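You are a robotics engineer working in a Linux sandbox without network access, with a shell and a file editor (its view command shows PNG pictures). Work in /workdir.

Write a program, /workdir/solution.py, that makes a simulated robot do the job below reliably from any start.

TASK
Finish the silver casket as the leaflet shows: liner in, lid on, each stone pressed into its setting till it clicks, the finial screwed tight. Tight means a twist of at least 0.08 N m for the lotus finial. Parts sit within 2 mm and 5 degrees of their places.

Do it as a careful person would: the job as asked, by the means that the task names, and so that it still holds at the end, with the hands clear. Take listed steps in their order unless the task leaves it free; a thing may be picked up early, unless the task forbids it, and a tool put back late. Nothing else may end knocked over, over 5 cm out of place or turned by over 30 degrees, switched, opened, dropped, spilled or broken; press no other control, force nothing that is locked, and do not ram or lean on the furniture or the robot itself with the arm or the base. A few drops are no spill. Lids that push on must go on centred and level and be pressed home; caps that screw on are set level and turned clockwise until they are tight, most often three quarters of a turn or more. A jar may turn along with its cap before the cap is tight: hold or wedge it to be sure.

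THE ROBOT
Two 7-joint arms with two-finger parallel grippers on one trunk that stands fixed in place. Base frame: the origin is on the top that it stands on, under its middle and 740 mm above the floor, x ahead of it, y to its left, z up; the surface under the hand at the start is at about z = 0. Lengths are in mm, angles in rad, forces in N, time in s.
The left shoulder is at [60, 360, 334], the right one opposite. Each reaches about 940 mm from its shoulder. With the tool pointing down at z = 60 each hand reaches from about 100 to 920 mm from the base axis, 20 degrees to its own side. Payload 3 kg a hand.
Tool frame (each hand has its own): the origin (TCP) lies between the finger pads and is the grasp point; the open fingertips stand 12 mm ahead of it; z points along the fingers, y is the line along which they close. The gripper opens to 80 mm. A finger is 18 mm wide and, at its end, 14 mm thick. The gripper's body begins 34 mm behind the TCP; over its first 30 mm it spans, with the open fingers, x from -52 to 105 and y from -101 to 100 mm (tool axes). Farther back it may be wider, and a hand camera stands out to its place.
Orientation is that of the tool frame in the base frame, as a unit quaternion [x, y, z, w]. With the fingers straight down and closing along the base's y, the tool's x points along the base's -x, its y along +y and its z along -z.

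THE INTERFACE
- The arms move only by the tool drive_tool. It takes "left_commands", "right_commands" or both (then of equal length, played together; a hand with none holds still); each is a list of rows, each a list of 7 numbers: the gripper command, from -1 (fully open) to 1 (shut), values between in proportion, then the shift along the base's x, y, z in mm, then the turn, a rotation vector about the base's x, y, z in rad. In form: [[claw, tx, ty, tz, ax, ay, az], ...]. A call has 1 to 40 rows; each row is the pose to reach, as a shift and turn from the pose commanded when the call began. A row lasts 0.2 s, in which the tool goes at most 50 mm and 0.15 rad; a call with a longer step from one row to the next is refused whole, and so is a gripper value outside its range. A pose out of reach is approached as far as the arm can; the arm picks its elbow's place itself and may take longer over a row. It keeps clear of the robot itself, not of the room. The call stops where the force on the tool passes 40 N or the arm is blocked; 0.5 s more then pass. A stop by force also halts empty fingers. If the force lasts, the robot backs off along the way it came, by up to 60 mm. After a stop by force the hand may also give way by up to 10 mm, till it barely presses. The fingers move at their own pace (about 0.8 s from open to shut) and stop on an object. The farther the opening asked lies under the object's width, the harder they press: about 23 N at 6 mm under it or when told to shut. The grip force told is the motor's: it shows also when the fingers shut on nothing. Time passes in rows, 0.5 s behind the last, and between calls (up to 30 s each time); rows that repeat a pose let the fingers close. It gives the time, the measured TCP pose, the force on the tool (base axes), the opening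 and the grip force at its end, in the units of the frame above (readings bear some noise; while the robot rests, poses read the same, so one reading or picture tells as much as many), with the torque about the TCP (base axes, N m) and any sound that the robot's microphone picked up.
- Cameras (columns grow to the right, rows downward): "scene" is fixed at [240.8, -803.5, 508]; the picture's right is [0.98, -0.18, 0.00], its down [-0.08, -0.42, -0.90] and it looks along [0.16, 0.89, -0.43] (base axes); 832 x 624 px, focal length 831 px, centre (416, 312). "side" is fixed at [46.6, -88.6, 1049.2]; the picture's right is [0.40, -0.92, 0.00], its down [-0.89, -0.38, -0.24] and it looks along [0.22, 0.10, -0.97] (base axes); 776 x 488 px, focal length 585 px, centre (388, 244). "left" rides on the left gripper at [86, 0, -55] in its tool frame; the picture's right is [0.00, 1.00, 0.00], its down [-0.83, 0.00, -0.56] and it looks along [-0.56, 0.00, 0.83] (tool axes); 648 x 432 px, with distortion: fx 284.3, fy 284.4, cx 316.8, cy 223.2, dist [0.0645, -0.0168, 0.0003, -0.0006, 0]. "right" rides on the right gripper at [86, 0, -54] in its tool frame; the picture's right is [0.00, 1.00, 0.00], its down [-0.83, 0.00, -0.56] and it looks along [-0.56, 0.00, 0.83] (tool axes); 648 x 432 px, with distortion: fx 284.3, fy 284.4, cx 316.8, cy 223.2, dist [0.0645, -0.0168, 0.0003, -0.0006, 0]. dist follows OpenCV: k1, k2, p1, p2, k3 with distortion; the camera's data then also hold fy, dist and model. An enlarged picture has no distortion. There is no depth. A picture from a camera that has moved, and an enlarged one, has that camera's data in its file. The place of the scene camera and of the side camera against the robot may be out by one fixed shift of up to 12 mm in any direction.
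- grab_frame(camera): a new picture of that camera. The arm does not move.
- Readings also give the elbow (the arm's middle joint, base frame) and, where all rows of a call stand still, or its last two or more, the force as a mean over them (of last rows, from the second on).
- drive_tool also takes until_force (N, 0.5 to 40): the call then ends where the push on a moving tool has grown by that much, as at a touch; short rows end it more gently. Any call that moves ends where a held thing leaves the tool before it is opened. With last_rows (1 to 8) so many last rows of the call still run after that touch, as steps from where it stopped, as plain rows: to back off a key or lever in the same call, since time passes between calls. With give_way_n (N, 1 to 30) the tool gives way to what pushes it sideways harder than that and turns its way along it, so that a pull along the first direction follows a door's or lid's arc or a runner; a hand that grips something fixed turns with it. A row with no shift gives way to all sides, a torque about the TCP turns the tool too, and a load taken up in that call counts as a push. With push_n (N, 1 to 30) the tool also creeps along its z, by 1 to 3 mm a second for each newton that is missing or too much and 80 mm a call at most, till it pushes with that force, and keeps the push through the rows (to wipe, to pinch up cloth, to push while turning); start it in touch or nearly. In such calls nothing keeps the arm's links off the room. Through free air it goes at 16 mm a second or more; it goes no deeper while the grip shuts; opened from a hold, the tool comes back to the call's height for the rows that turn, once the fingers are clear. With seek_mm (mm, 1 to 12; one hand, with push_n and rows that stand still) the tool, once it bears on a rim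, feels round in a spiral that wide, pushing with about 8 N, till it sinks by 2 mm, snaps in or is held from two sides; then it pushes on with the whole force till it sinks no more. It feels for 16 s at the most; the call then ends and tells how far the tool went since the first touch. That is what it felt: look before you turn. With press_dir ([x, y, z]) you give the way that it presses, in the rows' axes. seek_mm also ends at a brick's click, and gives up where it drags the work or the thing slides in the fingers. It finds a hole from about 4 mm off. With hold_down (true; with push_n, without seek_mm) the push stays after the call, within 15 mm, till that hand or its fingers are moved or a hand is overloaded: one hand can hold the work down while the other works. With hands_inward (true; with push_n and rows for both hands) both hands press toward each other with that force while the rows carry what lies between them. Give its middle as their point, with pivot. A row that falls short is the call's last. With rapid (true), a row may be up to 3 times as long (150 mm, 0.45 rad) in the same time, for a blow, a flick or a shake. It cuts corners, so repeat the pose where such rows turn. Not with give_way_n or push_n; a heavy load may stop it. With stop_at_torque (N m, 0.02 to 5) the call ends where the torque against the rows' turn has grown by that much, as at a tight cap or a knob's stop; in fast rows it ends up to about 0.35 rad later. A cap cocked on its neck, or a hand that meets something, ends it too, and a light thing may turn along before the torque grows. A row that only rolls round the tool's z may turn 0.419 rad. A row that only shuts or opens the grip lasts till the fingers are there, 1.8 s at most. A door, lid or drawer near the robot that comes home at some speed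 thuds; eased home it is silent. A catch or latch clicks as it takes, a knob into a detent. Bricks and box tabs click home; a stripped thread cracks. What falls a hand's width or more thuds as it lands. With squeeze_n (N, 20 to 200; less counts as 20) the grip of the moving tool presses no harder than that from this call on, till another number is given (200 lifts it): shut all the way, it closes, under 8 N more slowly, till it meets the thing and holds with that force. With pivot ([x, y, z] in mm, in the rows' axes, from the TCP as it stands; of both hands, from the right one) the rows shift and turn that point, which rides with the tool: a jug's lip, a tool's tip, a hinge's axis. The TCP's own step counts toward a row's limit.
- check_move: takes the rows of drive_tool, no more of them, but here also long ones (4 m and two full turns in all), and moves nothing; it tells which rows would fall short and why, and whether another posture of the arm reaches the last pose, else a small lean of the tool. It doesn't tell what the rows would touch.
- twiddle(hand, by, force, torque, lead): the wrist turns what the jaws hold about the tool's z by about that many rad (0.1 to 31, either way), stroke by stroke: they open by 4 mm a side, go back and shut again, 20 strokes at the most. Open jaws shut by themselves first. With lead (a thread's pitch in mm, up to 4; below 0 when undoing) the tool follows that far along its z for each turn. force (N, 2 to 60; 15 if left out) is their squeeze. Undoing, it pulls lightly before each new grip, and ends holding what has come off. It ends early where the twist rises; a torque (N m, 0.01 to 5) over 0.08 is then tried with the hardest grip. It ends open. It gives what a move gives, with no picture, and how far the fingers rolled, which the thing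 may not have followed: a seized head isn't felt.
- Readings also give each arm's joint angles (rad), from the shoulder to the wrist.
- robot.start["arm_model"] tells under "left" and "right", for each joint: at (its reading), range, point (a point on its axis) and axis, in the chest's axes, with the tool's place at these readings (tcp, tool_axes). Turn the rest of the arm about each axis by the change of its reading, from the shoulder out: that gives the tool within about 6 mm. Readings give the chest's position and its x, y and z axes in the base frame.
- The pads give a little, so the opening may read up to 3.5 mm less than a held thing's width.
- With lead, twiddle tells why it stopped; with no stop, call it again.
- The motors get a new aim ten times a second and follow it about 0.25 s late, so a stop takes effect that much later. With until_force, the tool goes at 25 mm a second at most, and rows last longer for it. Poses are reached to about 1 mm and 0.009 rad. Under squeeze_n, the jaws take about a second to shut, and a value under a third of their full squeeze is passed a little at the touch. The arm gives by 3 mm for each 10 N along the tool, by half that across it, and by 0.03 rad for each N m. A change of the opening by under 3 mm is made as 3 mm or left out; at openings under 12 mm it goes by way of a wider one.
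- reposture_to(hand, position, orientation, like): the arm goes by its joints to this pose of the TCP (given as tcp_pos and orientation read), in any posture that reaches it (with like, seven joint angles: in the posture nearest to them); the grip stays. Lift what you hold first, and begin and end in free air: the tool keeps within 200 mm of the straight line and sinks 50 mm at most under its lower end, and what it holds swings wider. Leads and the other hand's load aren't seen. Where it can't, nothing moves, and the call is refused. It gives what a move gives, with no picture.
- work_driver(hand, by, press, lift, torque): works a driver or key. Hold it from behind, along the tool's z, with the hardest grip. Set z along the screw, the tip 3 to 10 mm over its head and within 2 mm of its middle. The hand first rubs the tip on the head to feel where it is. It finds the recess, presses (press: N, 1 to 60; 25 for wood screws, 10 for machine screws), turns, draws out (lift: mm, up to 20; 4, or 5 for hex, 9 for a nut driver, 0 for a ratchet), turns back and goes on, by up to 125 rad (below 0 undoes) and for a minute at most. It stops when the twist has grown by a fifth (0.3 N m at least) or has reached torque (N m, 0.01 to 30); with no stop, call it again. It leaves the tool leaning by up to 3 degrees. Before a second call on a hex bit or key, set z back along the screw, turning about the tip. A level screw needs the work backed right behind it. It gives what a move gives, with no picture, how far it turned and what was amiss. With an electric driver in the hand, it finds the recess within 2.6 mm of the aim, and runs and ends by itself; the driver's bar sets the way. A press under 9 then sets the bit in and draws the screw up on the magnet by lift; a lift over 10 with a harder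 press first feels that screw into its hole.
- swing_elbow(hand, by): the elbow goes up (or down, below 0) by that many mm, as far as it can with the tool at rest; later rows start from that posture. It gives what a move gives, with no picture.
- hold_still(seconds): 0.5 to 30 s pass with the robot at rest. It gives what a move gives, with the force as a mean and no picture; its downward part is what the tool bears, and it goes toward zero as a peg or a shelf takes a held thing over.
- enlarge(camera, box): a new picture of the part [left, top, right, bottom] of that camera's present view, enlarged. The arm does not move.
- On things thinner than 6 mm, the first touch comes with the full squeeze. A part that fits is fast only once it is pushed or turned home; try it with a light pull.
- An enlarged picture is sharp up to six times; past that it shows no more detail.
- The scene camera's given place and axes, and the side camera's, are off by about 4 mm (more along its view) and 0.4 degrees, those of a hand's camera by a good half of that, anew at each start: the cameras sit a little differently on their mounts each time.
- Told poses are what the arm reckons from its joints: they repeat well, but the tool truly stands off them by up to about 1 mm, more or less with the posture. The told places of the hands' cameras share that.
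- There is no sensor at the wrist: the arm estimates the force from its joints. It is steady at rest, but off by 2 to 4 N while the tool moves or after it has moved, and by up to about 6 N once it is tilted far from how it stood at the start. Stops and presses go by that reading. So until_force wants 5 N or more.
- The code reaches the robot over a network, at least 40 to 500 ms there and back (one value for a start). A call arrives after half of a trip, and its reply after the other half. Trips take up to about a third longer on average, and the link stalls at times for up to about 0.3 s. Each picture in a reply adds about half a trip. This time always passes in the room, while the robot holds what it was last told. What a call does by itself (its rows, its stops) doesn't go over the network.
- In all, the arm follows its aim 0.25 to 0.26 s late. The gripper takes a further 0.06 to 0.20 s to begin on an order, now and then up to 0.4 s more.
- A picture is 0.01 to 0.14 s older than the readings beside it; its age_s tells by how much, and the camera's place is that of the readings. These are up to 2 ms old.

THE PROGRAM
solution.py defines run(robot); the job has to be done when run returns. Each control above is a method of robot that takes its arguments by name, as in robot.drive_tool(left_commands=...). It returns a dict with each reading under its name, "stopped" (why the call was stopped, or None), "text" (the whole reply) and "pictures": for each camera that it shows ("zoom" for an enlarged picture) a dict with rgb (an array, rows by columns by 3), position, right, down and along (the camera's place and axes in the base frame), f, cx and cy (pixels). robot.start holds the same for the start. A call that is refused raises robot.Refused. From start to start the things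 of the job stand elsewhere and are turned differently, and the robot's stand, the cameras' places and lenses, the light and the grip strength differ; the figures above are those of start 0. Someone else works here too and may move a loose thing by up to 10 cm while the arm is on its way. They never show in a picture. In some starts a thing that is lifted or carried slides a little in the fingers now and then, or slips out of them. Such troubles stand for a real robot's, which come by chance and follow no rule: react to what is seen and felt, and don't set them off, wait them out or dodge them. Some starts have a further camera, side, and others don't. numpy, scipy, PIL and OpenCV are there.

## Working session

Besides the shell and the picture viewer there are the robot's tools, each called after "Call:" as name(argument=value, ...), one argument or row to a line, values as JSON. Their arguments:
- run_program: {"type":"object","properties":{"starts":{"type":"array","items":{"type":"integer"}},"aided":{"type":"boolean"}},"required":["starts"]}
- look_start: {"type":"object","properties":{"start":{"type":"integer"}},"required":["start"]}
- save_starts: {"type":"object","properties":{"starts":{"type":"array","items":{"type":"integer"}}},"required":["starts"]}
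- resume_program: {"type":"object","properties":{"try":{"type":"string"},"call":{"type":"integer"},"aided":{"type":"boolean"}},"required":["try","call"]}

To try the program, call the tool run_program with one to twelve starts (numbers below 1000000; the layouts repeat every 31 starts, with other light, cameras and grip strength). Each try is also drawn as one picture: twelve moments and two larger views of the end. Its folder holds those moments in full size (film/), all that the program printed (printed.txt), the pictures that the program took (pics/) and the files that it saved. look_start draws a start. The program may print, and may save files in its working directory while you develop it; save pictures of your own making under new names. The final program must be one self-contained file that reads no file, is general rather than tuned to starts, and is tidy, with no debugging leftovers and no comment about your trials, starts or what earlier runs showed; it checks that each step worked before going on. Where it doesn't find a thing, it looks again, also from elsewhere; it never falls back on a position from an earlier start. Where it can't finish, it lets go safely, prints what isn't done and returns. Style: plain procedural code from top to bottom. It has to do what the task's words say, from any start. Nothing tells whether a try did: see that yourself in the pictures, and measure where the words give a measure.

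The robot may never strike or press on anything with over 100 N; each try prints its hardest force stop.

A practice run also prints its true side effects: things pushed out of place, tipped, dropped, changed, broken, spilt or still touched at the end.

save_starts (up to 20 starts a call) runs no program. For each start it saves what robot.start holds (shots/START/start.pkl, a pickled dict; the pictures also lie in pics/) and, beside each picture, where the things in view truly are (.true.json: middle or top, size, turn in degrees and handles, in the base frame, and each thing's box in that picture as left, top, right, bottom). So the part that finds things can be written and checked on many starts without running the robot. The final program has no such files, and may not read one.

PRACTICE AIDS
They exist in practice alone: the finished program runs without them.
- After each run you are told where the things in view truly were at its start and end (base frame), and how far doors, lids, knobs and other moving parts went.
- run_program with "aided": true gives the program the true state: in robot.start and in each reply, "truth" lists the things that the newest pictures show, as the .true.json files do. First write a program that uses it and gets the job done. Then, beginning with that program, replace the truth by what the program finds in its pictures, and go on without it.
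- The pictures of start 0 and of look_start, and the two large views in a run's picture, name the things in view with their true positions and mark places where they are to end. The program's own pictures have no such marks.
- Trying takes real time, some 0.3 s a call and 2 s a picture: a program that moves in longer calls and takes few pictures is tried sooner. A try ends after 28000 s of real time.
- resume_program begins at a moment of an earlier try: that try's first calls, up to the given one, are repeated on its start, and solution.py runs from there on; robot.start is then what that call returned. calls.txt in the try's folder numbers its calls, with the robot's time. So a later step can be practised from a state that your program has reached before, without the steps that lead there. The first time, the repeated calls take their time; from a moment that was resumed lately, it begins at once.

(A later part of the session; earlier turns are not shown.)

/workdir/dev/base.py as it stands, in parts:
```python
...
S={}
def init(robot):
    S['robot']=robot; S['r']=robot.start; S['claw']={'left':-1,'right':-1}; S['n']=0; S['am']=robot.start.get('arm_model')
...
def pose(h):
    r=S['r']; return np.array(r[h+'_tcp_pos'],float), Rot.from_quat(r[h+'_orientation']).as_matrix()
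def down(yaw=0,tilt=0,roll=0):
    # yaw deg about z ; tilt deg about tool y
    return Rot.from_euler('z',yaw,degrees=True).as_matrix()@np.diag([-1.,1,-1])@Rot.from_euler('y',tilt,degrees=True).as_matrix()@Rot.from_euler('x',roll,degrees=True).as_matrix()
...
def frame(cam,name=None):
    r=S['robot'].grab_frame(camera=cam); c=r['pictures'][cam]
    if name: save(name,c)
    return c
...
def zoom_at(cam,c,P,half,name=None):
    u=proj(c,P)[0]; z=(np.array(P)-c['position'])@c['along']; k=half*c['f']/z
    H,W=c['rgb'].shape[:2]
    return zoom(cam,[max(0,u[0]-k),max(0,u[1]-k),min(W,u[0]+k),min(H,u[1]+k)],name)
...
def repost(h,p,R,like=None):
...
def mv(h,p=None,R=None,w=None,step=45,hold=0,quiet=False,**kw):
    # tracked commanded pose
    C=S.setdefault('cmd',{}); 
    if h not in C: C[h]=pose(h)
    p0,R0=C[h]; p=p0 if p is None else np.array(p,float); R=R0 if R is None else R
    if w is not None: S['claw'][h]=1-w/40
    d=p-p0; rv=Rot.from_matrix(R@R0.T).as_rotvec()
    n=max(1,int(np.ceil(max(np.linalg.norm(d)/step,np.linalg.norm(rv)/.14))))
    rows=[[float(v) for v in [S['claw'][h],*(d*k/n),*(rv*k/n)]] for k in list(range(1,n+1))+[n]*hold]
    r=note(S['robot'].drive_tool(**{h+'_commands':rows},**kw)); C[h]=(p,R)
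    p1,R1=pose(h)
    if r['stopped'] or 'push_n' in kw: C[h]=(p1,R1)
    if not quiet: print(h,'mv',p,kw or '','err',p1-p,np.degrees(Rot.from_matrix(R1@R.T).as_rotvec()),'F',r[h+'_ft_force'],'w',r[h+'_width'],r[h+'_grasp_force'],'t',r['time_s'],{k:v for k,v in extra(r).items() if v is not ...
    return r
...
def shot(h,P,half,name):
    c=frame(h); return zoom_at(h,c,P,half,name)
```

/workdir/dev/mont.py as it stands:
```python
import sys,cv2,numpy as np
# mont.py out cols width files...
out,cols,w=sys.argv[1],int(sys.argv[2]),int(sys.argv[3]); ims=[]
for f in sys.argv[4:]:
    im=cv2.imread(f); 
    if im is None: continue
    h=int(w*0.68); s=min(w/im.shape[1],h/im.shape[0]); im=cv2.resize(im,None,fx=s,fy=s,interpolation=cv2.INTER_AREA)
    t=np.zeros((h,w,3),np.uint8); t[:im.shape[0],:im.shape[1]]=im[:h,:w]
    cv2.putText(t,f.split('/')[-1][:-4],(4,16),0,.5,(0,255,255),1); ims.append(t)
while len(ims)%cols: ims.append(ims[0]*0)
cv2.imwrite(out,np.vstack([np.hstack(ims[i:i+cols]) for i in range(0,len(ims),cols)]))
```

View /workdir/runs/007_start1/film.png

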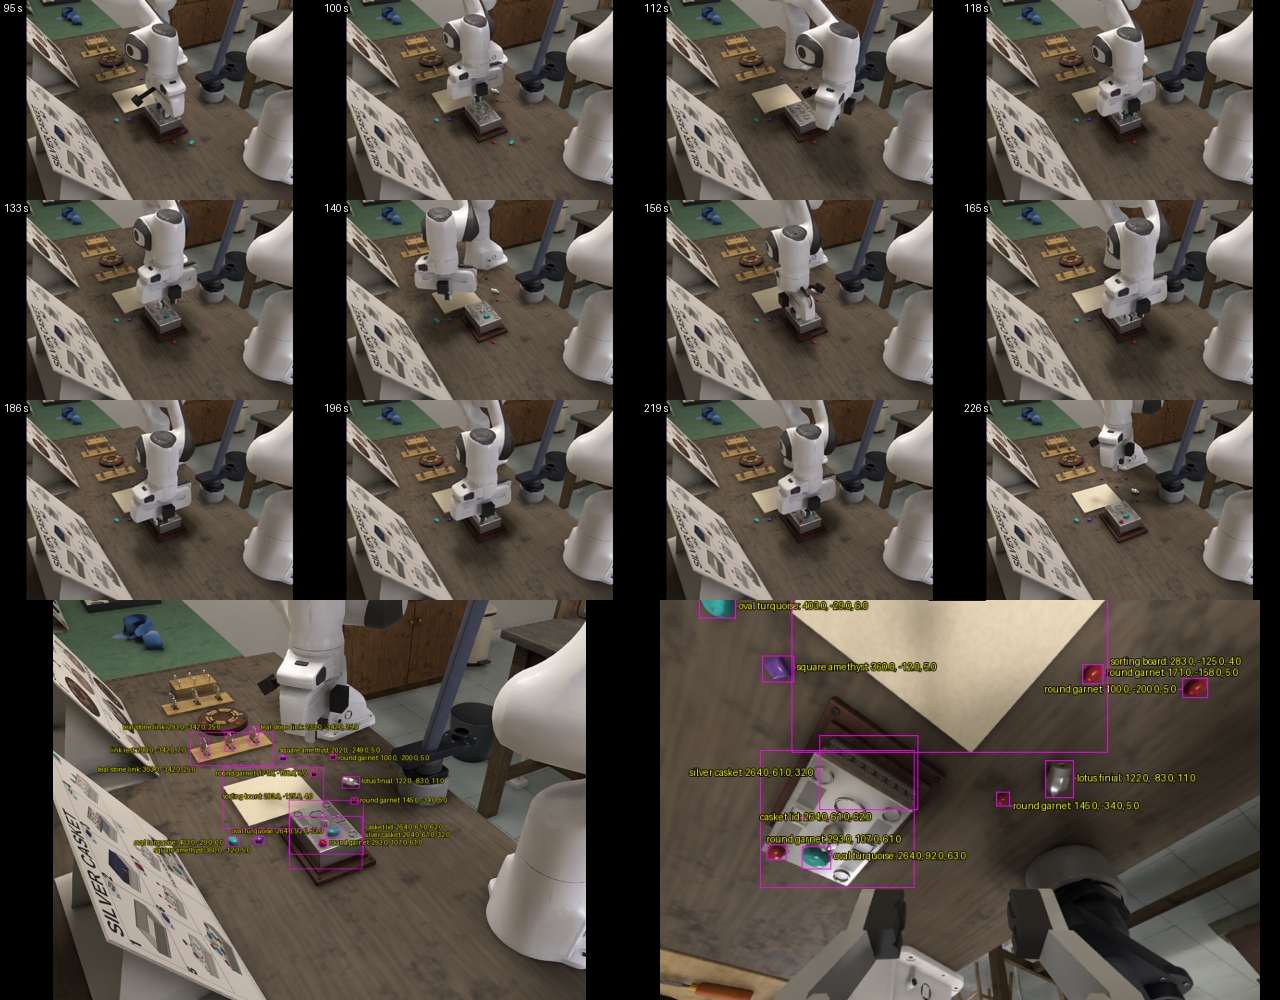

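View /workdir/v/layouts.png

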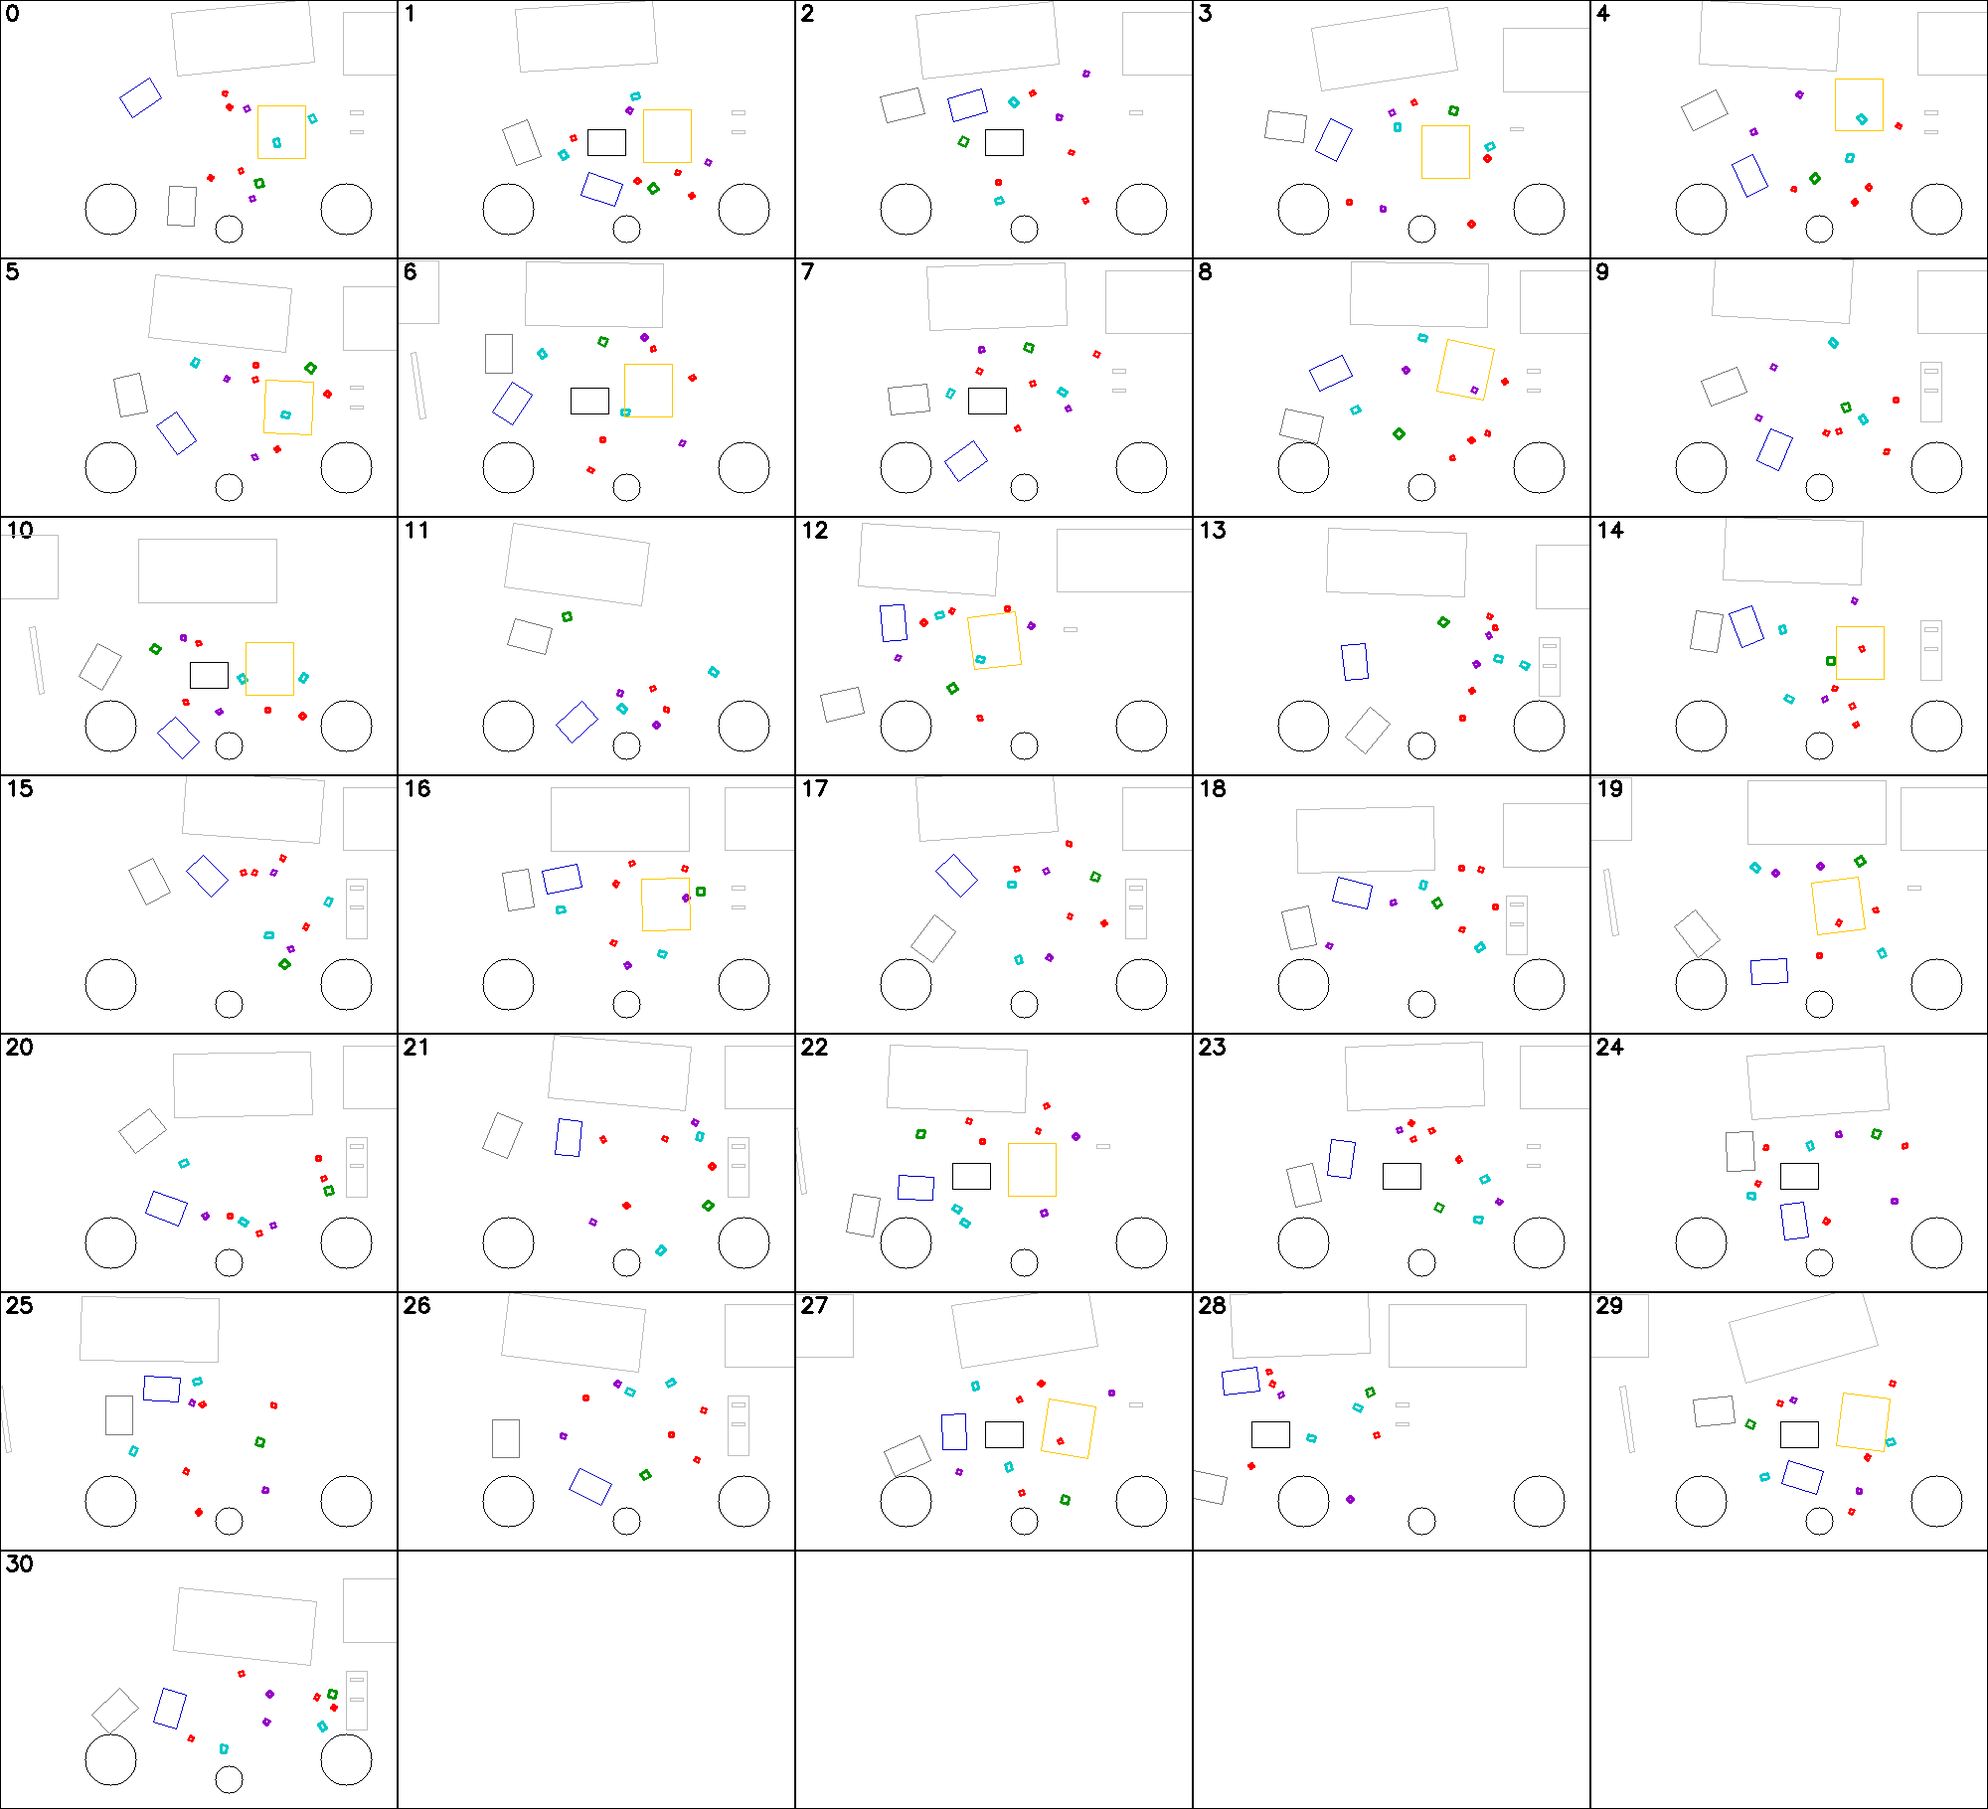

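```bash
cd /workdir; sed -i "s/    if not quiet: print(h,'mv'/    if not quiet or r['stopped']: print(h,'mv'/" dev/base.py
cat > dev/e6.py <<'EOF'
def run(robot):
    init(robot); h='right'; S['claw'][h]=1-20/40
    Lp=np.array([263.4,61.8,56])
    print(robot.start['text'])
    def m(*a,**k):
        r=mv(*a,**k); print('    ',r.get('stops so far'),pose(h)[0]); return r
    def press(nm,tgt,yaw,top):
        m(h,[tgt[0],tgt[1],115],down(yaw),w=0,hold=3)
        m(h,[tgt[0],tgt[1],56+top+12+8])
        m(h,[tgt[0],tgt[1],56+top+12-2],step=1,until_force=5)
        r=m(h,hold=3,push_n=12)
        m(h,S['cmd'][h][0]+[0,0,40]); del S['cmd']; m(h,[tgt[0],tgt[1],100],down(yaw,-25),w=30); shot(h,[tgt[0],tgt[1],60],16,nm+'_set'); m(h,[tgt[0],tgt[1],120],down(yaw))
    press('ga',Lp+[29,46,0],90,10)
    m(h,[263,62,150],down(90),w=40)
    for i,(yaw,t) in enumerate(((90,0),(90,20),(0,0),(180,0))):
        R=down(yaw,t); cam=R@np.array([86,0,-54]); al=R@np.array([-.56,0,.83]); p=np.array([263.5,92.5,60])-al*150-cam
        print(p)
        m(h,[p[0],p[1],max(p[2],110)],R); shot(h,[263.5,92.5,60],20,'tq%d'%i)
EOF
cat dev/base.py dev/e6.py > solution.py
```

```text
(no output)
```

Call:
resume_program(
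  try="006_start1",
  call=185,
  aided=true,
)

```text
start 1: the program ran to its end; ended at 212 s after 22 calls; force stops 0; side effects: none; picture: runs/008_start1/film.png
truly, at the start (base frame, mm): velvet liner middle [119.0, 74.0, 14.0], turned -109.0 degrees; casket lid middle [261.0, 318.0, 16.0], turned 21.0 degrees; oval turquoise middle [225.0, 191.0, 6.0], turned 123.0 degrees; oval turquoise middle [403.0, -29.0, 6.0], turned 19.0 degrees; square amethyst middle [360.0, -12.0, 5.0], turned -127.0 degrees; square amethyst middle [202.0, -249.0, 5.0], turned 152.0 degrees; round garnet middle [171.0, -158.0, 5.0], turned -102.0 degrees; round garnet middle [100.0, -200.0, 5.0], turned -137.0 degrees; round garnet middle [145.0, -34.0, 5.0], turned -135.0 degrees; round garnet middle [275.0, 160.0, 5.0], turned -81.0 degrees; lotus finial middle [122.0, -83.0, 11.0], turned -52.0 degrees; leaflet middle [587.0, 121.0, 133.0], turned -86.0 degrees; teal-stone link middle [353.0, -342.0, 25.0], turned -90.0 degrees; silver casket middle [263.0, 60.0, 32.0], turned -90.0 degrees; sorting board middle [283.0, -125.0, 4.0], turned -90.0 degrees; teal-stone link middle [293.0, -342.0, 25.0], turned -90.0 degrees
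truly, at the end (base frame, mm): casket lid middle [264.0, 61.0, 62.0], turned 90.0 degrees; oval turquoise middle [264.0, 92.0, 63.0], turned 85.0 degrees; oval turquoise middle [403.0, -29.0, 6.0], turned 19.0 degrees; square amethyst middle [360.0, -12.0, 5.0], turned -127.0 degrees; square amethyst middle [202.0, -249.0, 5.0], turned 152.0 degrees; round garnet middle [171.0, -158.0, 5.0], turned -102.0 degrees; round garnet middle [100.0, -200.0, 5.0], turned -137.0 degrees; round garnet middle [145.0, -34.0, 5.0], turned -135.0 degrees; round garnet middle [293.0, 107.0, 62.0], turned -77.0 degrees; lotus finial middle [122.0, -83.0, 11.0], turned -52.0 degrees; silver casket middle [264.0, 61.0, 32.0], turned -90.0 degrees; sorting board middle [283.0, -125.0, 4.0], turned -90.0 degrees; leaflet middle [587.0, 121.0, 133.0], turned -86.0 degrees; file tray middle [130.0, 690.0, 7.0], turned -90.0 degrees; hand file middle [309.0, 584.0, 8.0], turned 8.0 degrees; teal-stone link middle [293.0, -342.0, 25.0], turned -90.0 degrees
 [-0.706, 0.708, -0.004, -0.005]
right_ft_force: [-0.7, 0.9, -1.2]
right_wrist_torque: [-0.01, 0.03, -0.06]
right_width: 19.7
right_grasp_force: 0.0
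right_joint angles: [0.574, 0.33, 0.517, 2.302, -0.304, 0.583, -0.241]
right_elbow: [181.1, -233.1, 609.9]
right joints allow a turn about the tool's z of: [2.618, -3.84]
chest position: [0.3, -0.2, 334.0]
chest axes: [[1.0, 0.0, 0.0], [0.0, 1.0, 0.0], [0.0, 0.0, 1.0]]
stops so far: 3, the hardest at 211 N
right mv [292.4 107.8 115. ]  err [ 0.3 -0.3 -0.3] [-0.32 -0.16 -0.16] F [-0.5, -0.1, 0.1] w 0.0 19.9 t 191.9 {}
     3, the hardest at 211 N [292.7 107.5 114.7]
right mv [292.4 107.8  86. ]  err [ 1.   0.5 -0.4] [-0.32 -0.16 -0.16] F [-0.2, 0.2, -0.1] w 0.0 19.3 t 192.7 {}
     3, the hardest at 211 N [293.4 108.3  85.6]
right mv [292.4 107.8  76. ] {'until_force': 5} err [0.6 0.4 3.7] [-0.32 -0.16 -0.16] F [-0.6, 0.0, -0.8] w 0.0 19.5 t 195.0 {'stopped': 'UF'}
     3, the hardest at 211 N [293.  108.2  79.7]
right mv [293.  108.2  79.7] {'push_n': 12} err [ 0.3  0.3 -0.5] [ 0.16 -0.16  0.  ] F [-0.8, -1.7, 10.9] w 0.0 19.7 t 196.4 {}
     3, the hardest at 211 N [293.3 108.5  79.2]
right mv [293.3 108.5 119.2]  err [-1.1 -1.4 -6.1] [-0.16  0.16 -0.  ] F [0.1, -0.3, 0.0] w 0.0 19.9 t 197.2 {}
     3, the hardest at 211 N [292.2 107.1 113.1]
right mv [292.4 107.8 100. ]  err [0.3 0.2 1.2] [-0.09 -0.13  0.22] F [0.6, -0.2, 1.3] w 30.0 0.1 t 198.6 {}
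     3, the hardest at 211 N [292.7 108.  101.2]
right mv [292.4 107.8 120. ]  err [0.7 0.3 1. ] [ 0.32 -0.    0.32] F [0.5, 0.4, -1.2] w 30.0 0.1 t 200.2 {}
     3, the hardest at 211 N [293.1 108.1 121. ]
right mv [263.  62. 150.]  err [0.5 0.4 0.8] [ 0.32 -0.    0.16] F [1.0, -0.4, -1.5] w 40.0 0.1 t 201.2 {}
     3, the hardest at 211 N [263.5  62.4 150.8]
[263.5  94.5 130.5]
right mv [263.5  94.5 130.5]  err [1.4 0.7 0.4] [0.   0.16 0.16] F [0.1, -0.3, -0.6] w 40.0 0.0 t 202.0 {}
     3, the hardest at 211 N [264.9  95.2 130.9]
[263.5  118.49 125.56]
right mv [263.5  118.49 125.56]  err [0.9  0.61 1.04] [0.22 0.27 0.12] F [0.1, -0.2, 0.4] w 40.0 0.1 t 203.4 {}
     3, the hardest at 211 N [264.4 119.1 126.6]
[265.5  92.5 130.5]
right mv [265.5  92.5 130.5]  err [1.1 0.5 0.7] [ 0.23 -0.11  0.  ] F [-0.1, 0.9, -0.4] w 40.0 0.1 t 206.7 {}
     3, the hardest at 211 N [266.6  93.  131.2]
[261.5  92.5 130.5]
right mv [261.5  92.5 130.5]  err [0.7 0.3 1. ] [ 0.11 -0.11  0.34] F [1.7, 0.7, -1.0] w 40.0 0.0 t 212.1 {}
     3, the hardest at 211 N [262.2  92.8 131.5]
```

```bash
cd /workdir; cat runs/006_start1/printed.txt | cut -c1-260; ls runs/008_start1; python3 dev/mont.py v/m.png 3 640 runs/008_start1/ga_set.png runs/008_start1/tq?.png runs/007_start1/ga_set.png
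```

```text
right mv [263.  61. 160.]  err [ 0.5 -0.3 -1.1] [0.32 0.32 0.08] F [1.3, 0.2, -0.3] w 40.2 0.1 t 99.0 {}
right mv [263.  15.  85.]  err [ 0.   0.3 -0.7] [0.41 0.24 0.  ] F [0.0, 0.0, -0.5] w 0.0 18.0 t 100.0 {}
right mv [263.  15.  60.] {'until_force': 5} err [ 0.7  0.  11.4] [0.32 0.16 0.  ] F [0.2, -0.6, -1.5] w 0.3 0.0 t 102.3 {'stopped': 'stopped in row 9 (right hand): the force on the tool passed its limit at 40 N (the readings are from after the stop); the comm
   still [263.6  15.1  71.5] err [-0.1  0.1  0.1] [0. 0. 0.] F [0.3, -0.5, -1.5] T [0.07, -0.01, -0.08] 0.0 {'stops so far': '1, the hardest at 40 N'}
right mv [263.  15. 120.]  err [-0.2 -0.1  0.2] [0. 0. 0.] F [-0.5, -0.4, -1.6] w 0.0 0.0 t 104.3 {'stops so far': '1, the hardest at 40 N'}
right mv [225.1 191.5  15.5]  err [ 0.2  0.3 -0.6] [-0.1   0.05 -0.01] F [-1.5, -0.9, 0.8] w 35.9 0.0 t 107.8 {'stops so far': '1, the hardest at 40 N'}
right mv [225.1 191.5  15.5]  err [ 0.7  0.  -0.8] [-0.1   0.05 -0.01] F [-1.3, -1.1, 0.7] w 20.5 25.0 t 109.8 {'stops so far': '1, the hardest at 40 N'}
   still [225.8 191.5  14.7] err [ 0.7  0.  -0.8] [-0.1   0.05 -0.01] F [-1.2, -1.0, 0.8] T [0.21, -0.16, 0.09] 20.5 {'stops so far': '1, the hardest at 40 N'}
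right mv [263.4  92.8  79.5]  err [ 0.4 -0.2 -0.2] [-0.16  0.   -0.16] F [0.2, 0.4, 2.0] w 20.0 24.9 t 114.8 {'stops so far': '1, the hardest at 40 N'}
   still [263.8  92.7  78.9] err [ 0.4 -0.1 -0.6] [-0.16  0.   -0.16] F [0.1, 0.5, 1.9] T [0.07, -0.05, 0.05] 20.0 {'stops so far': '1, the hardest at 40 N'}
right mv [263.4  92.8  67.5] {'until_force': 5} err [-0.1 -0.1  5.6] [-0.16  0.   -0.16] F [-0.4, -0.4, 1.6] w 20.0 25.5 t 117.9 {'stopped': "stopped in row 6 (right hand): the force on the tool changed by as much as was asked; the commanded pose now lies on t
   still [263.4  92.8  73.1] err [0.1 0.1 0. ] [0. 0. 0.] F [-0.5, 0.0, 1.3] T [0.06, -0.18, 0.0] 20.0 {'stops so far': '1, the hardest at 40 N'}
right mv [263.3  92.7  73.1] {'push_n': 10} err [ 0.1  0.  -0.6] [-0.    0.    0.16] F [-1.3, -3.1, 9.9] w 20.0 25.0 t 121.0 {'stops so far': '1, the hardest at 40 N'}
right mv [263.4  92.7  72.5] {'push_n': 18} err [ 0.   0.  -0.6] [0.   0.   0.08] F [-1.9, -5.4, 17.7] w 20.0 25.6 t 122.8 {'stops so far': '1, the hardest at 40 N'}
right mv [263.4  92.7  71.9] {'push_n': 26} err [ 0.2  0.2 -0.7] [0. 0. 0.] F [-2.5, -9.3, 28.0] w 20.2 25.2 t 124.6 {'stops so far': '1, the hardest at 40 N'}
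right mv [263.6  92.9  71.2]  err [0.  0.1 0.1] [-0.   -0.   -0.24] F [-1.3, -0.1, 0.4] w 30.2 0.2 t 127.4 {'stops so far': '1, the hardest at 40 N'}
   still [263.6  93.   71.3] err [0.  0.1 0.1] [-0.   -0.   -0.24] F [-1.1, -0.3, 0.5] T [0.1, -0.32, 0.03] 30.2 {'stops so far': '1, the hardest at 40 N'}
right mv [263.4  92.8 110. ]  err [ 0.5 -0.2 -8.7] [-0.   -0.   -0.24] F [-1.1, 0.2, -0.6] w 30.2 0.1 t 129.2 {'stops so far': '1, the hardest at 40 N'}
right mv [263.4  92.8 100. ]  err [-0.7  0.4  0.2] [0.24 0.04 0.18] F [1.5, -0.9, -0.8] w 30.2 0.1 t 130.9 {'stops so far': '1, the hardest at 40 N'}
right mv [360.2 -11.1  15.5]  err [0.  0.6 8.6] [0.61 0.31 0.46] F [-0.1, -1.3, 1.6] w 27.3 0.2 t 136.1 {'stopped': 'stopped in row 1 (right hand): the force on the tool passed its limit at 132 N (the readings are from after the stop); the commanded pose is no
right mv [360.2 -10.5  24.1]  err [0.  0.  0.1] [-0.1  -0.05 -0.  ] F [-0.1, -0.2, 0.0] w 0.0 18.5 t 138.1 {'stops so far': '2, the hardest at 132 N'}
   still [360.2 -10.5  24.2] err [0.  0.  0.1] [-0.1  -0.05 -0.  ] F [0.0, -0.1, -0.2] T [0.03, -0.13, 0.0] 0.0 {'stops so far': '2, the hardest at 132 N'}
right mv [292.4  61.8  79.5]  err [-0.2 -0.2 -0.1] [-0.34  0.   -0.23] F [-0.3, 0.4, -0.2] w 0.0 18.5 t 143.2 {'stops so far': '2, the hardest at 132 N'}
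   still [292.2  61.5  79.6] err [-0.2 -0.3  0.1] [-0.34  0.   -0.11] F [-0.2, 0.5, -0.4] T [-0.04, -0.04, 0.1] 0.0 {'stops so far': '2, the hardest at 132 N'}
right mv [292.4  61.8  67.5] {'until_force': 5} err [-0.3  0.2  4.1] [-0.34  0.   -0.11] F [1.0, 0.5, -0.6] w 0.0 18.4 t 146.6 {'stopped': "stopped in row 7 (right hand): the force on the tool changed by as much as was asked; the commanded pose now lies on the
   still [292.2  62.   71.7] err [0.1 0.  0.1] [0. 0. 0.] F [0.9, 0.5, -0.6] T [-0.03, 0.04, 0.11] 0.0 {'stops so far': '2, the hardest at 132 N'}
right mv [292.1  62.   71.6] {'push_n': 10} err [ 0.2  0.2 -0.1] [-0.   -0.11  0.  ] F [-1.1, -3.7, 11.2] w 0.0 18.2 t 149.7 {'stops so far': '2, the hardest at 132 N'}
right mv [292.3  62.2  71.5] {'push_n': 18} err [0.1 0.  0. ] [0. 0. 0.] F [-2.1, -5.7, 17.3] w 0.0 18.6 t 151.5 {'stops so far': '2, the hardest at 132 N'}
right mv [292.4  62.2  71.5] {'push_n': 26} err [ 0.   0.  -0.1] [-0.    0.    0.11] F [-3.5, -8.4, 26.2] w 0.0 18.9 t 153.3 {'stops so far': '2, the hardest at 132 N'}
right mv [292.4  62.2  71.4]  err [ 0.  -0.1  0.1] [-0.11  0.11 -0.12] F [0.3, 0.8, -0.4] w 21.1 0.0 t 155.7 {'stops so far': '2, the hardest at 132 N'}
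   still [292.4  62.1  71.5] err [ 0.  -0.1  0.1] [-0.11  0.11 -0.12] F [0.4, 1.0, -0.5] T [-0.09, -0.07, 0.13] 21.1 {'stops so far': '2, the hardest at 132 N'}
right mv [292.4  61.8 110. ]  err [-0.4 -0.3 -8.5] [ 0.    0.11 -0.11] F [0.6, 1.1, -0.2] w 21.1 0.1 t 157.5 {'stops so far': '2, the hardest at 132 N'}
right mv [292.4  61.8 100. ]  err [ 0.1 -0.1 -0.9] [ 0.22 -0.07  0.05] F [1.1, -1.0, 0.5] w 21.1 0.1 t 159.4 {'stops so far': '2, the hardest at 132 N'}
right mv [274.6 160.6  15.5]  err [0.1 1.4 1.6] [-1.22  0.24  0.  ] F [0.2, 4.2, 5.1] w 25.9 0.0 t 165.8 {'stops so far': '2, the hardest at 132 N'}
right mv [274.6 160.6  15.5]  err [-0.1  1.4  1.6] [-1.22  0.41  0.16] F [0.8, 4.8, 4.7] w 10.8 25.1 t 167.6 {'stops so far': '2, the hardest at 132 N'}
   still [274.5 162.   17.1] err [-0.1  1.4  1.6] [-1.22  0.41  0.16] F [0.8, 4.8, 4.6] T [-0.74, -0.07, 0.11] 10.8 {'stops so far': '2, the hardest at 132 N'}
right mv [292.4 107.8  79.5]  err [ 0.7  0.4 -0.5] [0.   0.16 0.  ] F [-0.5, -0.7, -0.7] w 10.8 24.7 t 171.9 {'stops so far': '2, the hardest at 132 N'}
   still [292.8 107.3  78.9] err [ 0.4 -0.5 -0.6] [0.   0.16 0.  ] F [-0.4, -0.7, -0.6] T [0.16, -0.03, 0.06] 10.8 {'stops so far': '2, the hardest at 132 N'}
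right mv [292.4 107.8  67.5] {'until_force': 5} err [ 0.2 -0.1  6.9] [0.   0.16 0.  ] F [-1.9, -0.3, 0.0] w 10.8 24.8 t 174.9 {'stopped': "stopped in row 5 (right hand): the force on the tool changed by as much as was asked; the commanded pose now lies on the 
   still [292.7 107.7  74.4] err [0.1 0.  0. ] [0. 0. 0.] F [-1.9, -0.4, 0.0] T [0.1, -0.18, 0.06] 10.8 {'stops so far': '2, the hardest at 132 N'}
right mv [292.6 107.7  74.4] {'push_n': 10} err [ 0.3  0.4 -0.5] [-0.16 -0.16  0.  ] F [-3.5, -3.7, 9.9] w 10.8 25.2 t 178.0 {'stops so far': '2, the hardest at 132 N'}
right mv [292.9 108.1  73.9] {'push_n': 18} err [ 0.2  0.6 -2.4] [ 0.24 -0.08  0.16] F [-3.7, -5.1, 18.7] w 10.8 25.1 t 179.8 {'stops so far': '2, the hardest at 132 N'}
right mv [293.1 108.7  71.5] {'push_n': 26} err [ 0.1  0.1 -0.1] [-0.08  0.08  0.  ] F [-5.3, -7.9, 26.6] w 10.8 25.1 t 181.6 {'stops so far': '2, the hardest at 132 N'}
right mv [293.2 108.8  71.4]  err [-0.1  0.   0.1] [-0.    0.16 -0.16] F [-2.0, -0.1, -0.2] w 19.7 0.1 t 183.8 {'stops so far': '2, the hardest at 132 N'}
   still [293.1 108.8  71.5] err [-0.1  0.   0.1] [-0.    0.16 -0.16] F [-2.2, 0.0, -0.3] T [-0.02, -0.18, 0.01] 19.7 {'stops so far': '2, the hardest at 132 N'}
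right mv [292.4 107.8 110. ]  err [ -0.4  -1.5 -11.3] [-0.    0.16 -0.16] F [-0.3, -0.4, -1.7] w 19.7 0.0 t 185.7 {'stops so far': '2, the hardest at 132 N'}
right mv [292.4 107.8 100. ]  err [0.1 0.7 0.2] [ 0.07 -0.1   0.06] F [2.1, 0.0, -2.5] w 19.7 0.1 t 187.1 {'stops so far': '2, the hardest at 132 N'}
calls.txt
film
film.png
ga_set.pkl
ga_set.png
pics
printed.txt
solution.py
tq0.pkl
tq0.png
tq1.pkl
tq1.png
tq2.pkl
tq2.png
tq3.pkl
tq3.png
```

View /workdir/v/m.png

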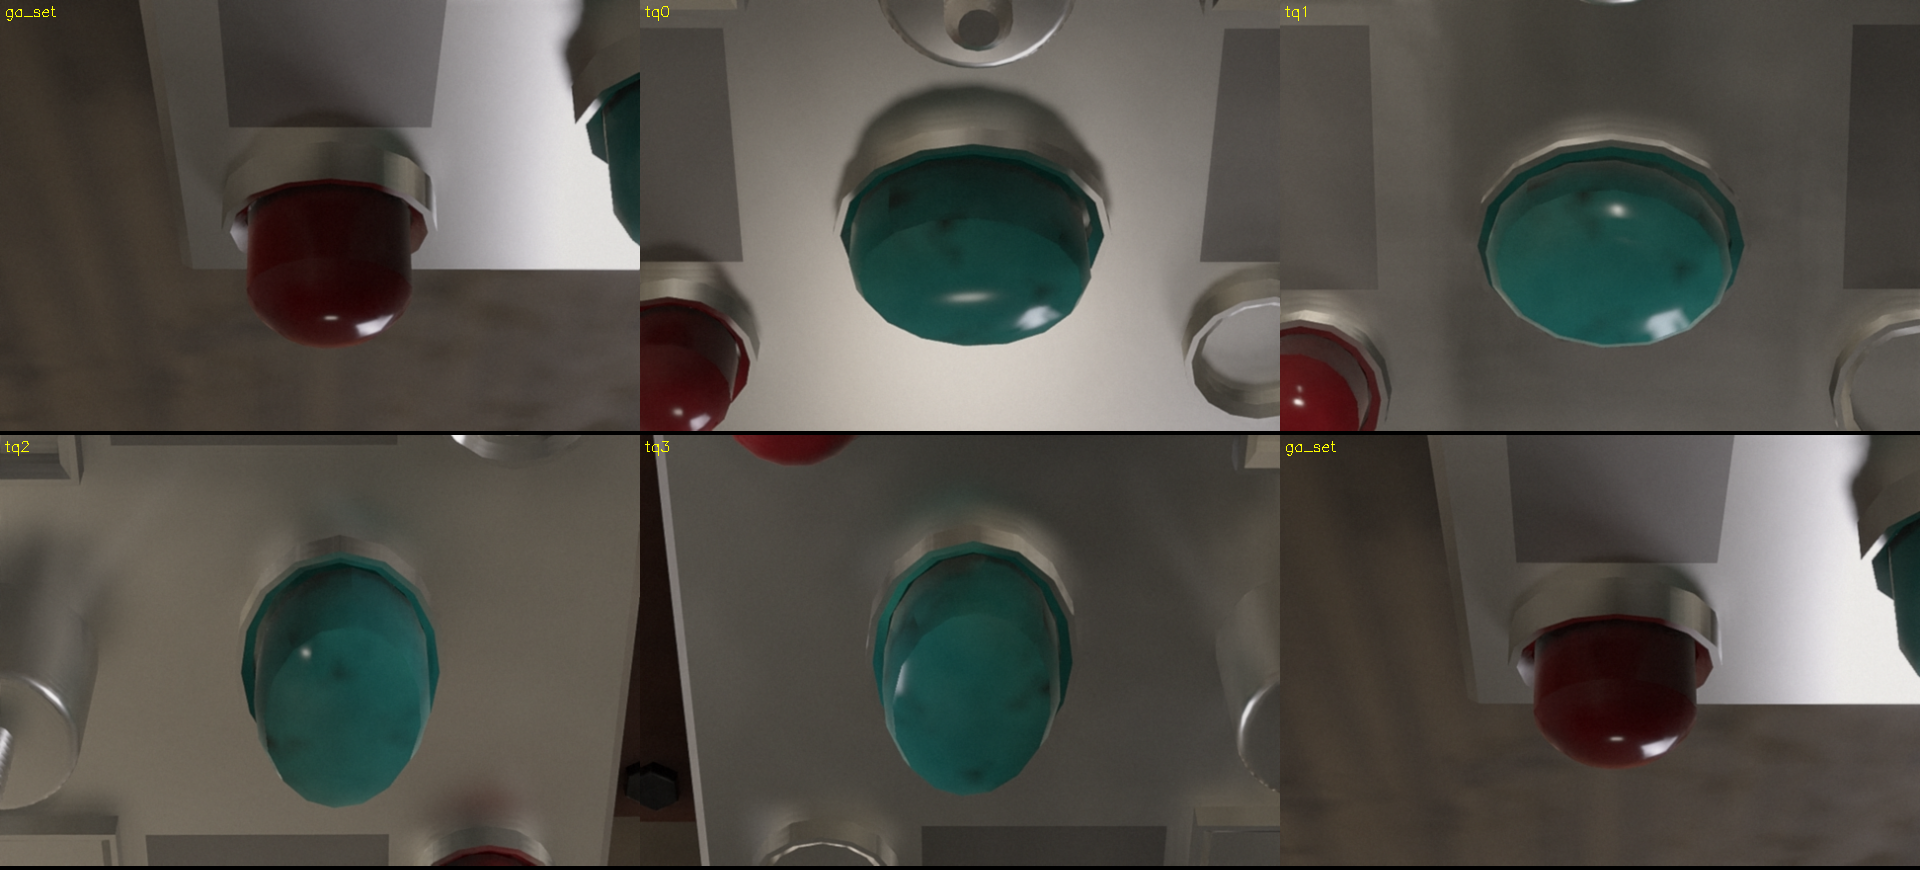

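```bash
cd /workdir; cat > dev/e7.py <<'EOF'
def run(robot):
    init(robot); h='right'; S['claw'][h]=1-20/40
    Lp=np.array([263.4,61.8,56])
    def m(*a,**k):
        r=mv(*a,quiet=True,**k); print('    ',k,pose(h)[0],'cmd',S['cmd'][h][0],'F',r[h+'_ft_force'],r[h+'_wrist_torque'],r.get('heard'),r['time_s']); return r
    def press(nm,tgt,yaw,top):
        m(h,[tgt[0],tgt[1],115],down(yaw),w=0,hold=3)
        m(h,[tgt[0],tgt[1],56+top+12+5],hold=2)
        e=pose(h)[0]-S['cmd'][h][0]; e[2]=0
        r=m(h,S['cmd'][h][0]-e,hold=2); F0=np.array(r[h+'_ft_force'])
        p=S['cmd'][h][0].copy(); p[2]=56+top+12+1.5
        r=m(h,p,step=1,hold=3)
        for i in range(12):
            F=np.array(r[h+'_ft_force'])-F0
            p=p+[.12*F[0],.12*F[1],-1]
            r=m(h,p,step=.5,hold=3)
            if r.get('heard') or F[2]>27: break
        m(h,p+[0,0,40]); m(h,[tgt[0],tgt[1],100],down(yaw,-25),w=30); shot(h,[tgt[0],tgt[1],60],16,nm+'_set'); m(h,[tgt[0],tgt[1],120],down(yaw))
    press('ga',[293,107.3],90,10)
    press('tq',[264,92.3],90,11)
EOF
cat dev/base.py dev/e7.py > solution.py
```

```text
(no output)
```

Call:
resume_program(
  try="006_start1",
  call=185,
  aided=true,
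)

```text
start 1: the program ran to its end; ended at 236 s after 33 calls; force stops 0; side effects: none; picture: runs/009_start1/film.png
truly, at the start (base frame, mm): velvet liner middle [119.0, 74.0, 14.0], turned -109.0 degrees; casket lid middle [261.0, 318.0, 16.0], turned 21.0 degrees; oval turquoise middle [225.0, 191.0, 6.0], turned 123.0 degrees; oval turquoise middle [403.0, -29.0, 6.0], turned 19.0 degrees; square amethyst middle [360.0, -12.0, 5.0], turned -127.0 degrees; square amethyst middle [202.0, -249.0, 5.0], turned 152.0 degrees; round garnet middle [171.0, -158.0, 5.0], turned -102.0 degrees; round garnet middle [100.0, -200.0, 5.0], turned -137.0 degrees; round garnet middle [145.0, -34.0, 5.0], turned -135.0 degrees; round garnet middle [275.0, 160.0, 5.0], turned -81.0 degrees; lotus finial middle [122.0, -83.0, 11.0], turned -52.0 degrees; leaflet middle [587.0, 121.0, 133.0], turned -86.0 degrees; teal-stone link middle [353.0, -342.0, 25.0], turned -90.0 degrees; silver casket middle [263.0, 60.0, 32.0], turned -90.0 degrees; sorting board middle [283.0, -125.0, 4.0], turned -90.0 degrees; teal-stone link middle [293.0, -342.0, 25.0], turned -90.0 degrees
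truly, at the end (base frame, mm): casket lid middle [264.0, 60.0, 62.0], turned 90.0 degrees; oval turquoise middle [264.0, 91.0, 62.0], turned 86.0 degrees; oval turquoise middle [403.0, -29.0, 6.0], turned 19.0 degrees; square amethyst middle [360.0, -12.0, 5.0], turned -127.0 degrees; square amethyst middle [202.0, -249.0, 5.0], turned 152.0 degrees; round garnet middle [171.0, -158.0, 5.0], turned -102.0 degrees; round garnet middle [100.0, -200.0, 5.0], turned -137.0 degrees; round garnet middle [145.0, -34.0, 5.0], turned -135.0 degrees; round garnet middle [293.0, 106.0, 61.0], turned -77.0 degrees; lotus finial middle [122.0, -83.0, 11.0], turned -52.0 degrees; silver casket middle [264.0, 61.0, 32.0], turned -90.0 degrees; sorting board middle [283.0, -125.0, 4.0], turned -90.0 degrees; leaflet middle [587.0, 121.0, 133.0], turned -86.0 degrees; file tray middle [130.0, 690.0, 7.0], turned -90.0 degrees; hand file middle [309.0, 584.0, 8.0], turned 8.0 degrees; teal-stone link middle [293.0, -342.0, 25.0], turned -90.0 degrees
ld': 3} [293.7 108.1  79.2] cmd [292.32 107.55  74.5 ] F [-0.3, -0.6, 11.7] [0.0, -0.06, 0.11] None 205.2
     {'step': 0.5, 'hold': 3} [293.1 108.   78.1] cmd [292.31 107.47  73.5 ] F [-1.3, -2.0, 12.7] [-0.05, -0.03, 0.08] snap 207.0
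     {} [292.2 107.5 112. ] cmd [292.31 107.47 113.5 ] F [1.5, 0.9, -1.1] [0.02, 0.05, -0.13] None 207.8
     {'w': 30} [294.1 107.1 100.1] cmd [293.  107.3 100. ] F [1.4, -0.9, -1.2] [0.28, 0.06, 0.2] None 209.2
     {} [293.5 106.6 119.6] cmd [293.  107.3 120. ] F [0.0, 0.3, 0.0] [-0.07, -0.05, -0.21] None 210.8
     {'w': 0, 'hold': 3} [264.7  92.2 114.5] cmd [264.   92.3 115. ] F [-0.2, 0.3, 0.6] [0.06, -0.03, -0.08] None 212.2
     {'hold': 2} [264.   92.   83.5] cmd [264.   92.3  84. ] F [-1.1, 0.3, 0.9] [0.11, -0.2, -0.07] None 213.4
     {'hold': 2} [264.5  92.8  83.4] cmd [264.   92.6  84. ] F [-1.3, 0.3, 1.2] [0.08, -0.24, -0.01] None 214.6
     {'step': 1, 'hold': 3} [264.3  92.8  80.6] cmd [264.   92.6  80.5] F [-1.3, 0.3, 2.4] [0.03, -0.19, 0.08] None 216.5
     {'step': 0.5, 'hold': 3} [264.4  92.8  80.6] cmd [264.   92.6  79.5] F [-1.8, -1.5, 7.0] [0.01, -0.17, 0.09] None 218.1
     {'step': 0.5, 'hold': 3} [264.4  92.9  80.6] cmd [263.94  92.38  78.5 ] F [-1.8, -1.4, 7.2] [0.02, -0.18, 0.1] None 219.9
     {'step': 0.5, 'hold': 3} [264.3  92.8  80.5] cmd [263.88  92.18  77.5 ] F [-1.7, -1.4, 11.3] [-0.01, -0.17, 0.12] None 221.7
     {'step': 0.5, 'hold': 3} [264.3  92.8  80.5] cmd [263.83  91.98  76.5 ] F [-1.7, -1.3, 11.3] [-0.02, -0.17, 0.12] None 223.5
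     {'step': 0.5, 'hold': 3} [264.3  92.8  80.4] cmd [263.78  91.78  75.5 ] F [-2.1, -2.1, 14.1] [-0.01, -0.18, 0.13] None 225.2
     {'step': 0.5, 'hold': 3} [264.4  92.8  80.4] cmd [263.69  91.5   74.5 ] F [-4.4, -1.8, 16.8] [-0.01, -0.14, 0.14] None 227.0
     {'step': 0.5, 'hold': 3} [264.3  92.7  80.4] cmd [263.32  91.24  73.5 ] F [-1.8, -2.0, 18.5] [-0.04, -0.13, 0.13] None 228.8
     {'step': 0.5, 'hold': 3} [264.3  92.7  80.3] cmd [263.26  90.97  72.5 ] F [-2.1, -2.5, 21.0] [-0.05, -0.14, 0.14] None 230.6
     {'step': 0.5, 'hold': 3} [263.8  92.2  79.5] cmd [263.16  90.63  71.5 ] F [-2.7, -1.1, 21.8] [-0.01, -0.14, 0.04] snap 232.4
     {} [263.6  90.1 110.1] cmd [263.16  90.63 111.5 ] F [1.7, 0.9, -1.0] [-0.03, 0.09, -0.07] None 233.2
     {'w': 30} [264.5  92.4  99.5] cmd [264.   92.3 100. ] F [0.7, -1.4, -0.7] [0.24, -0.06, 0.06] None 234.6
     {} [264.7  91.7 119.6] cmd [264.   92.3 120. ] F [-0.8, 0.7, -0.5] [-0.12, -0.23, -0.13] None 236.2
```

```bash
cd /workdir
cat > dev/e8.py <<'EOF'
def run(robot):
    init(robot)
    c=robot.start['pictures']['scene']; cp=np.array(c['position']); al=np.array(c['along'])
    h='left'
    P=np.array([330,330,330.])
    v=cp-P; v/=np.linalg.norm(v)
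    print(cp,al,v)
    # right hand camera looks at the left hand from the side
    repost('left',[400,150,400],down(0)); mv('left',w=20,hold=3)
    Rr=np.array([[0,0,1],[1,0,0],[0,1,0]],float)
    for i,(p,R) in enumerate((([400,-200,400],down(90,0)@Rot.from_euler('y',34-90,degrees=True).as_matrix()),([400,-200,400],down(-90,0)@Rot.from_euler('y',34+90,degrees=True).as_matrix()))):
        print(R@np.array([-.56,0,.83]))
        if repost('right',p,R) is None: continue
        c=frame('right','side%d'%i); zoom_at('right',c,[400,150,450],110,'sidez%d'%i);zoom_at('right',c,[400,150,550],250,'sidey%d'%i)
        S.pop('cmd',None)
        mv('left',R=down(90),w=80); c=frame('right'); zoom_at('right',c,[400,150,450],130,'front%d'%i); mv('left',R=down(0),w=20)
        break
EOF
cat dev/base.py dev/e8.py > solution.py
```

```text
(no output)
```

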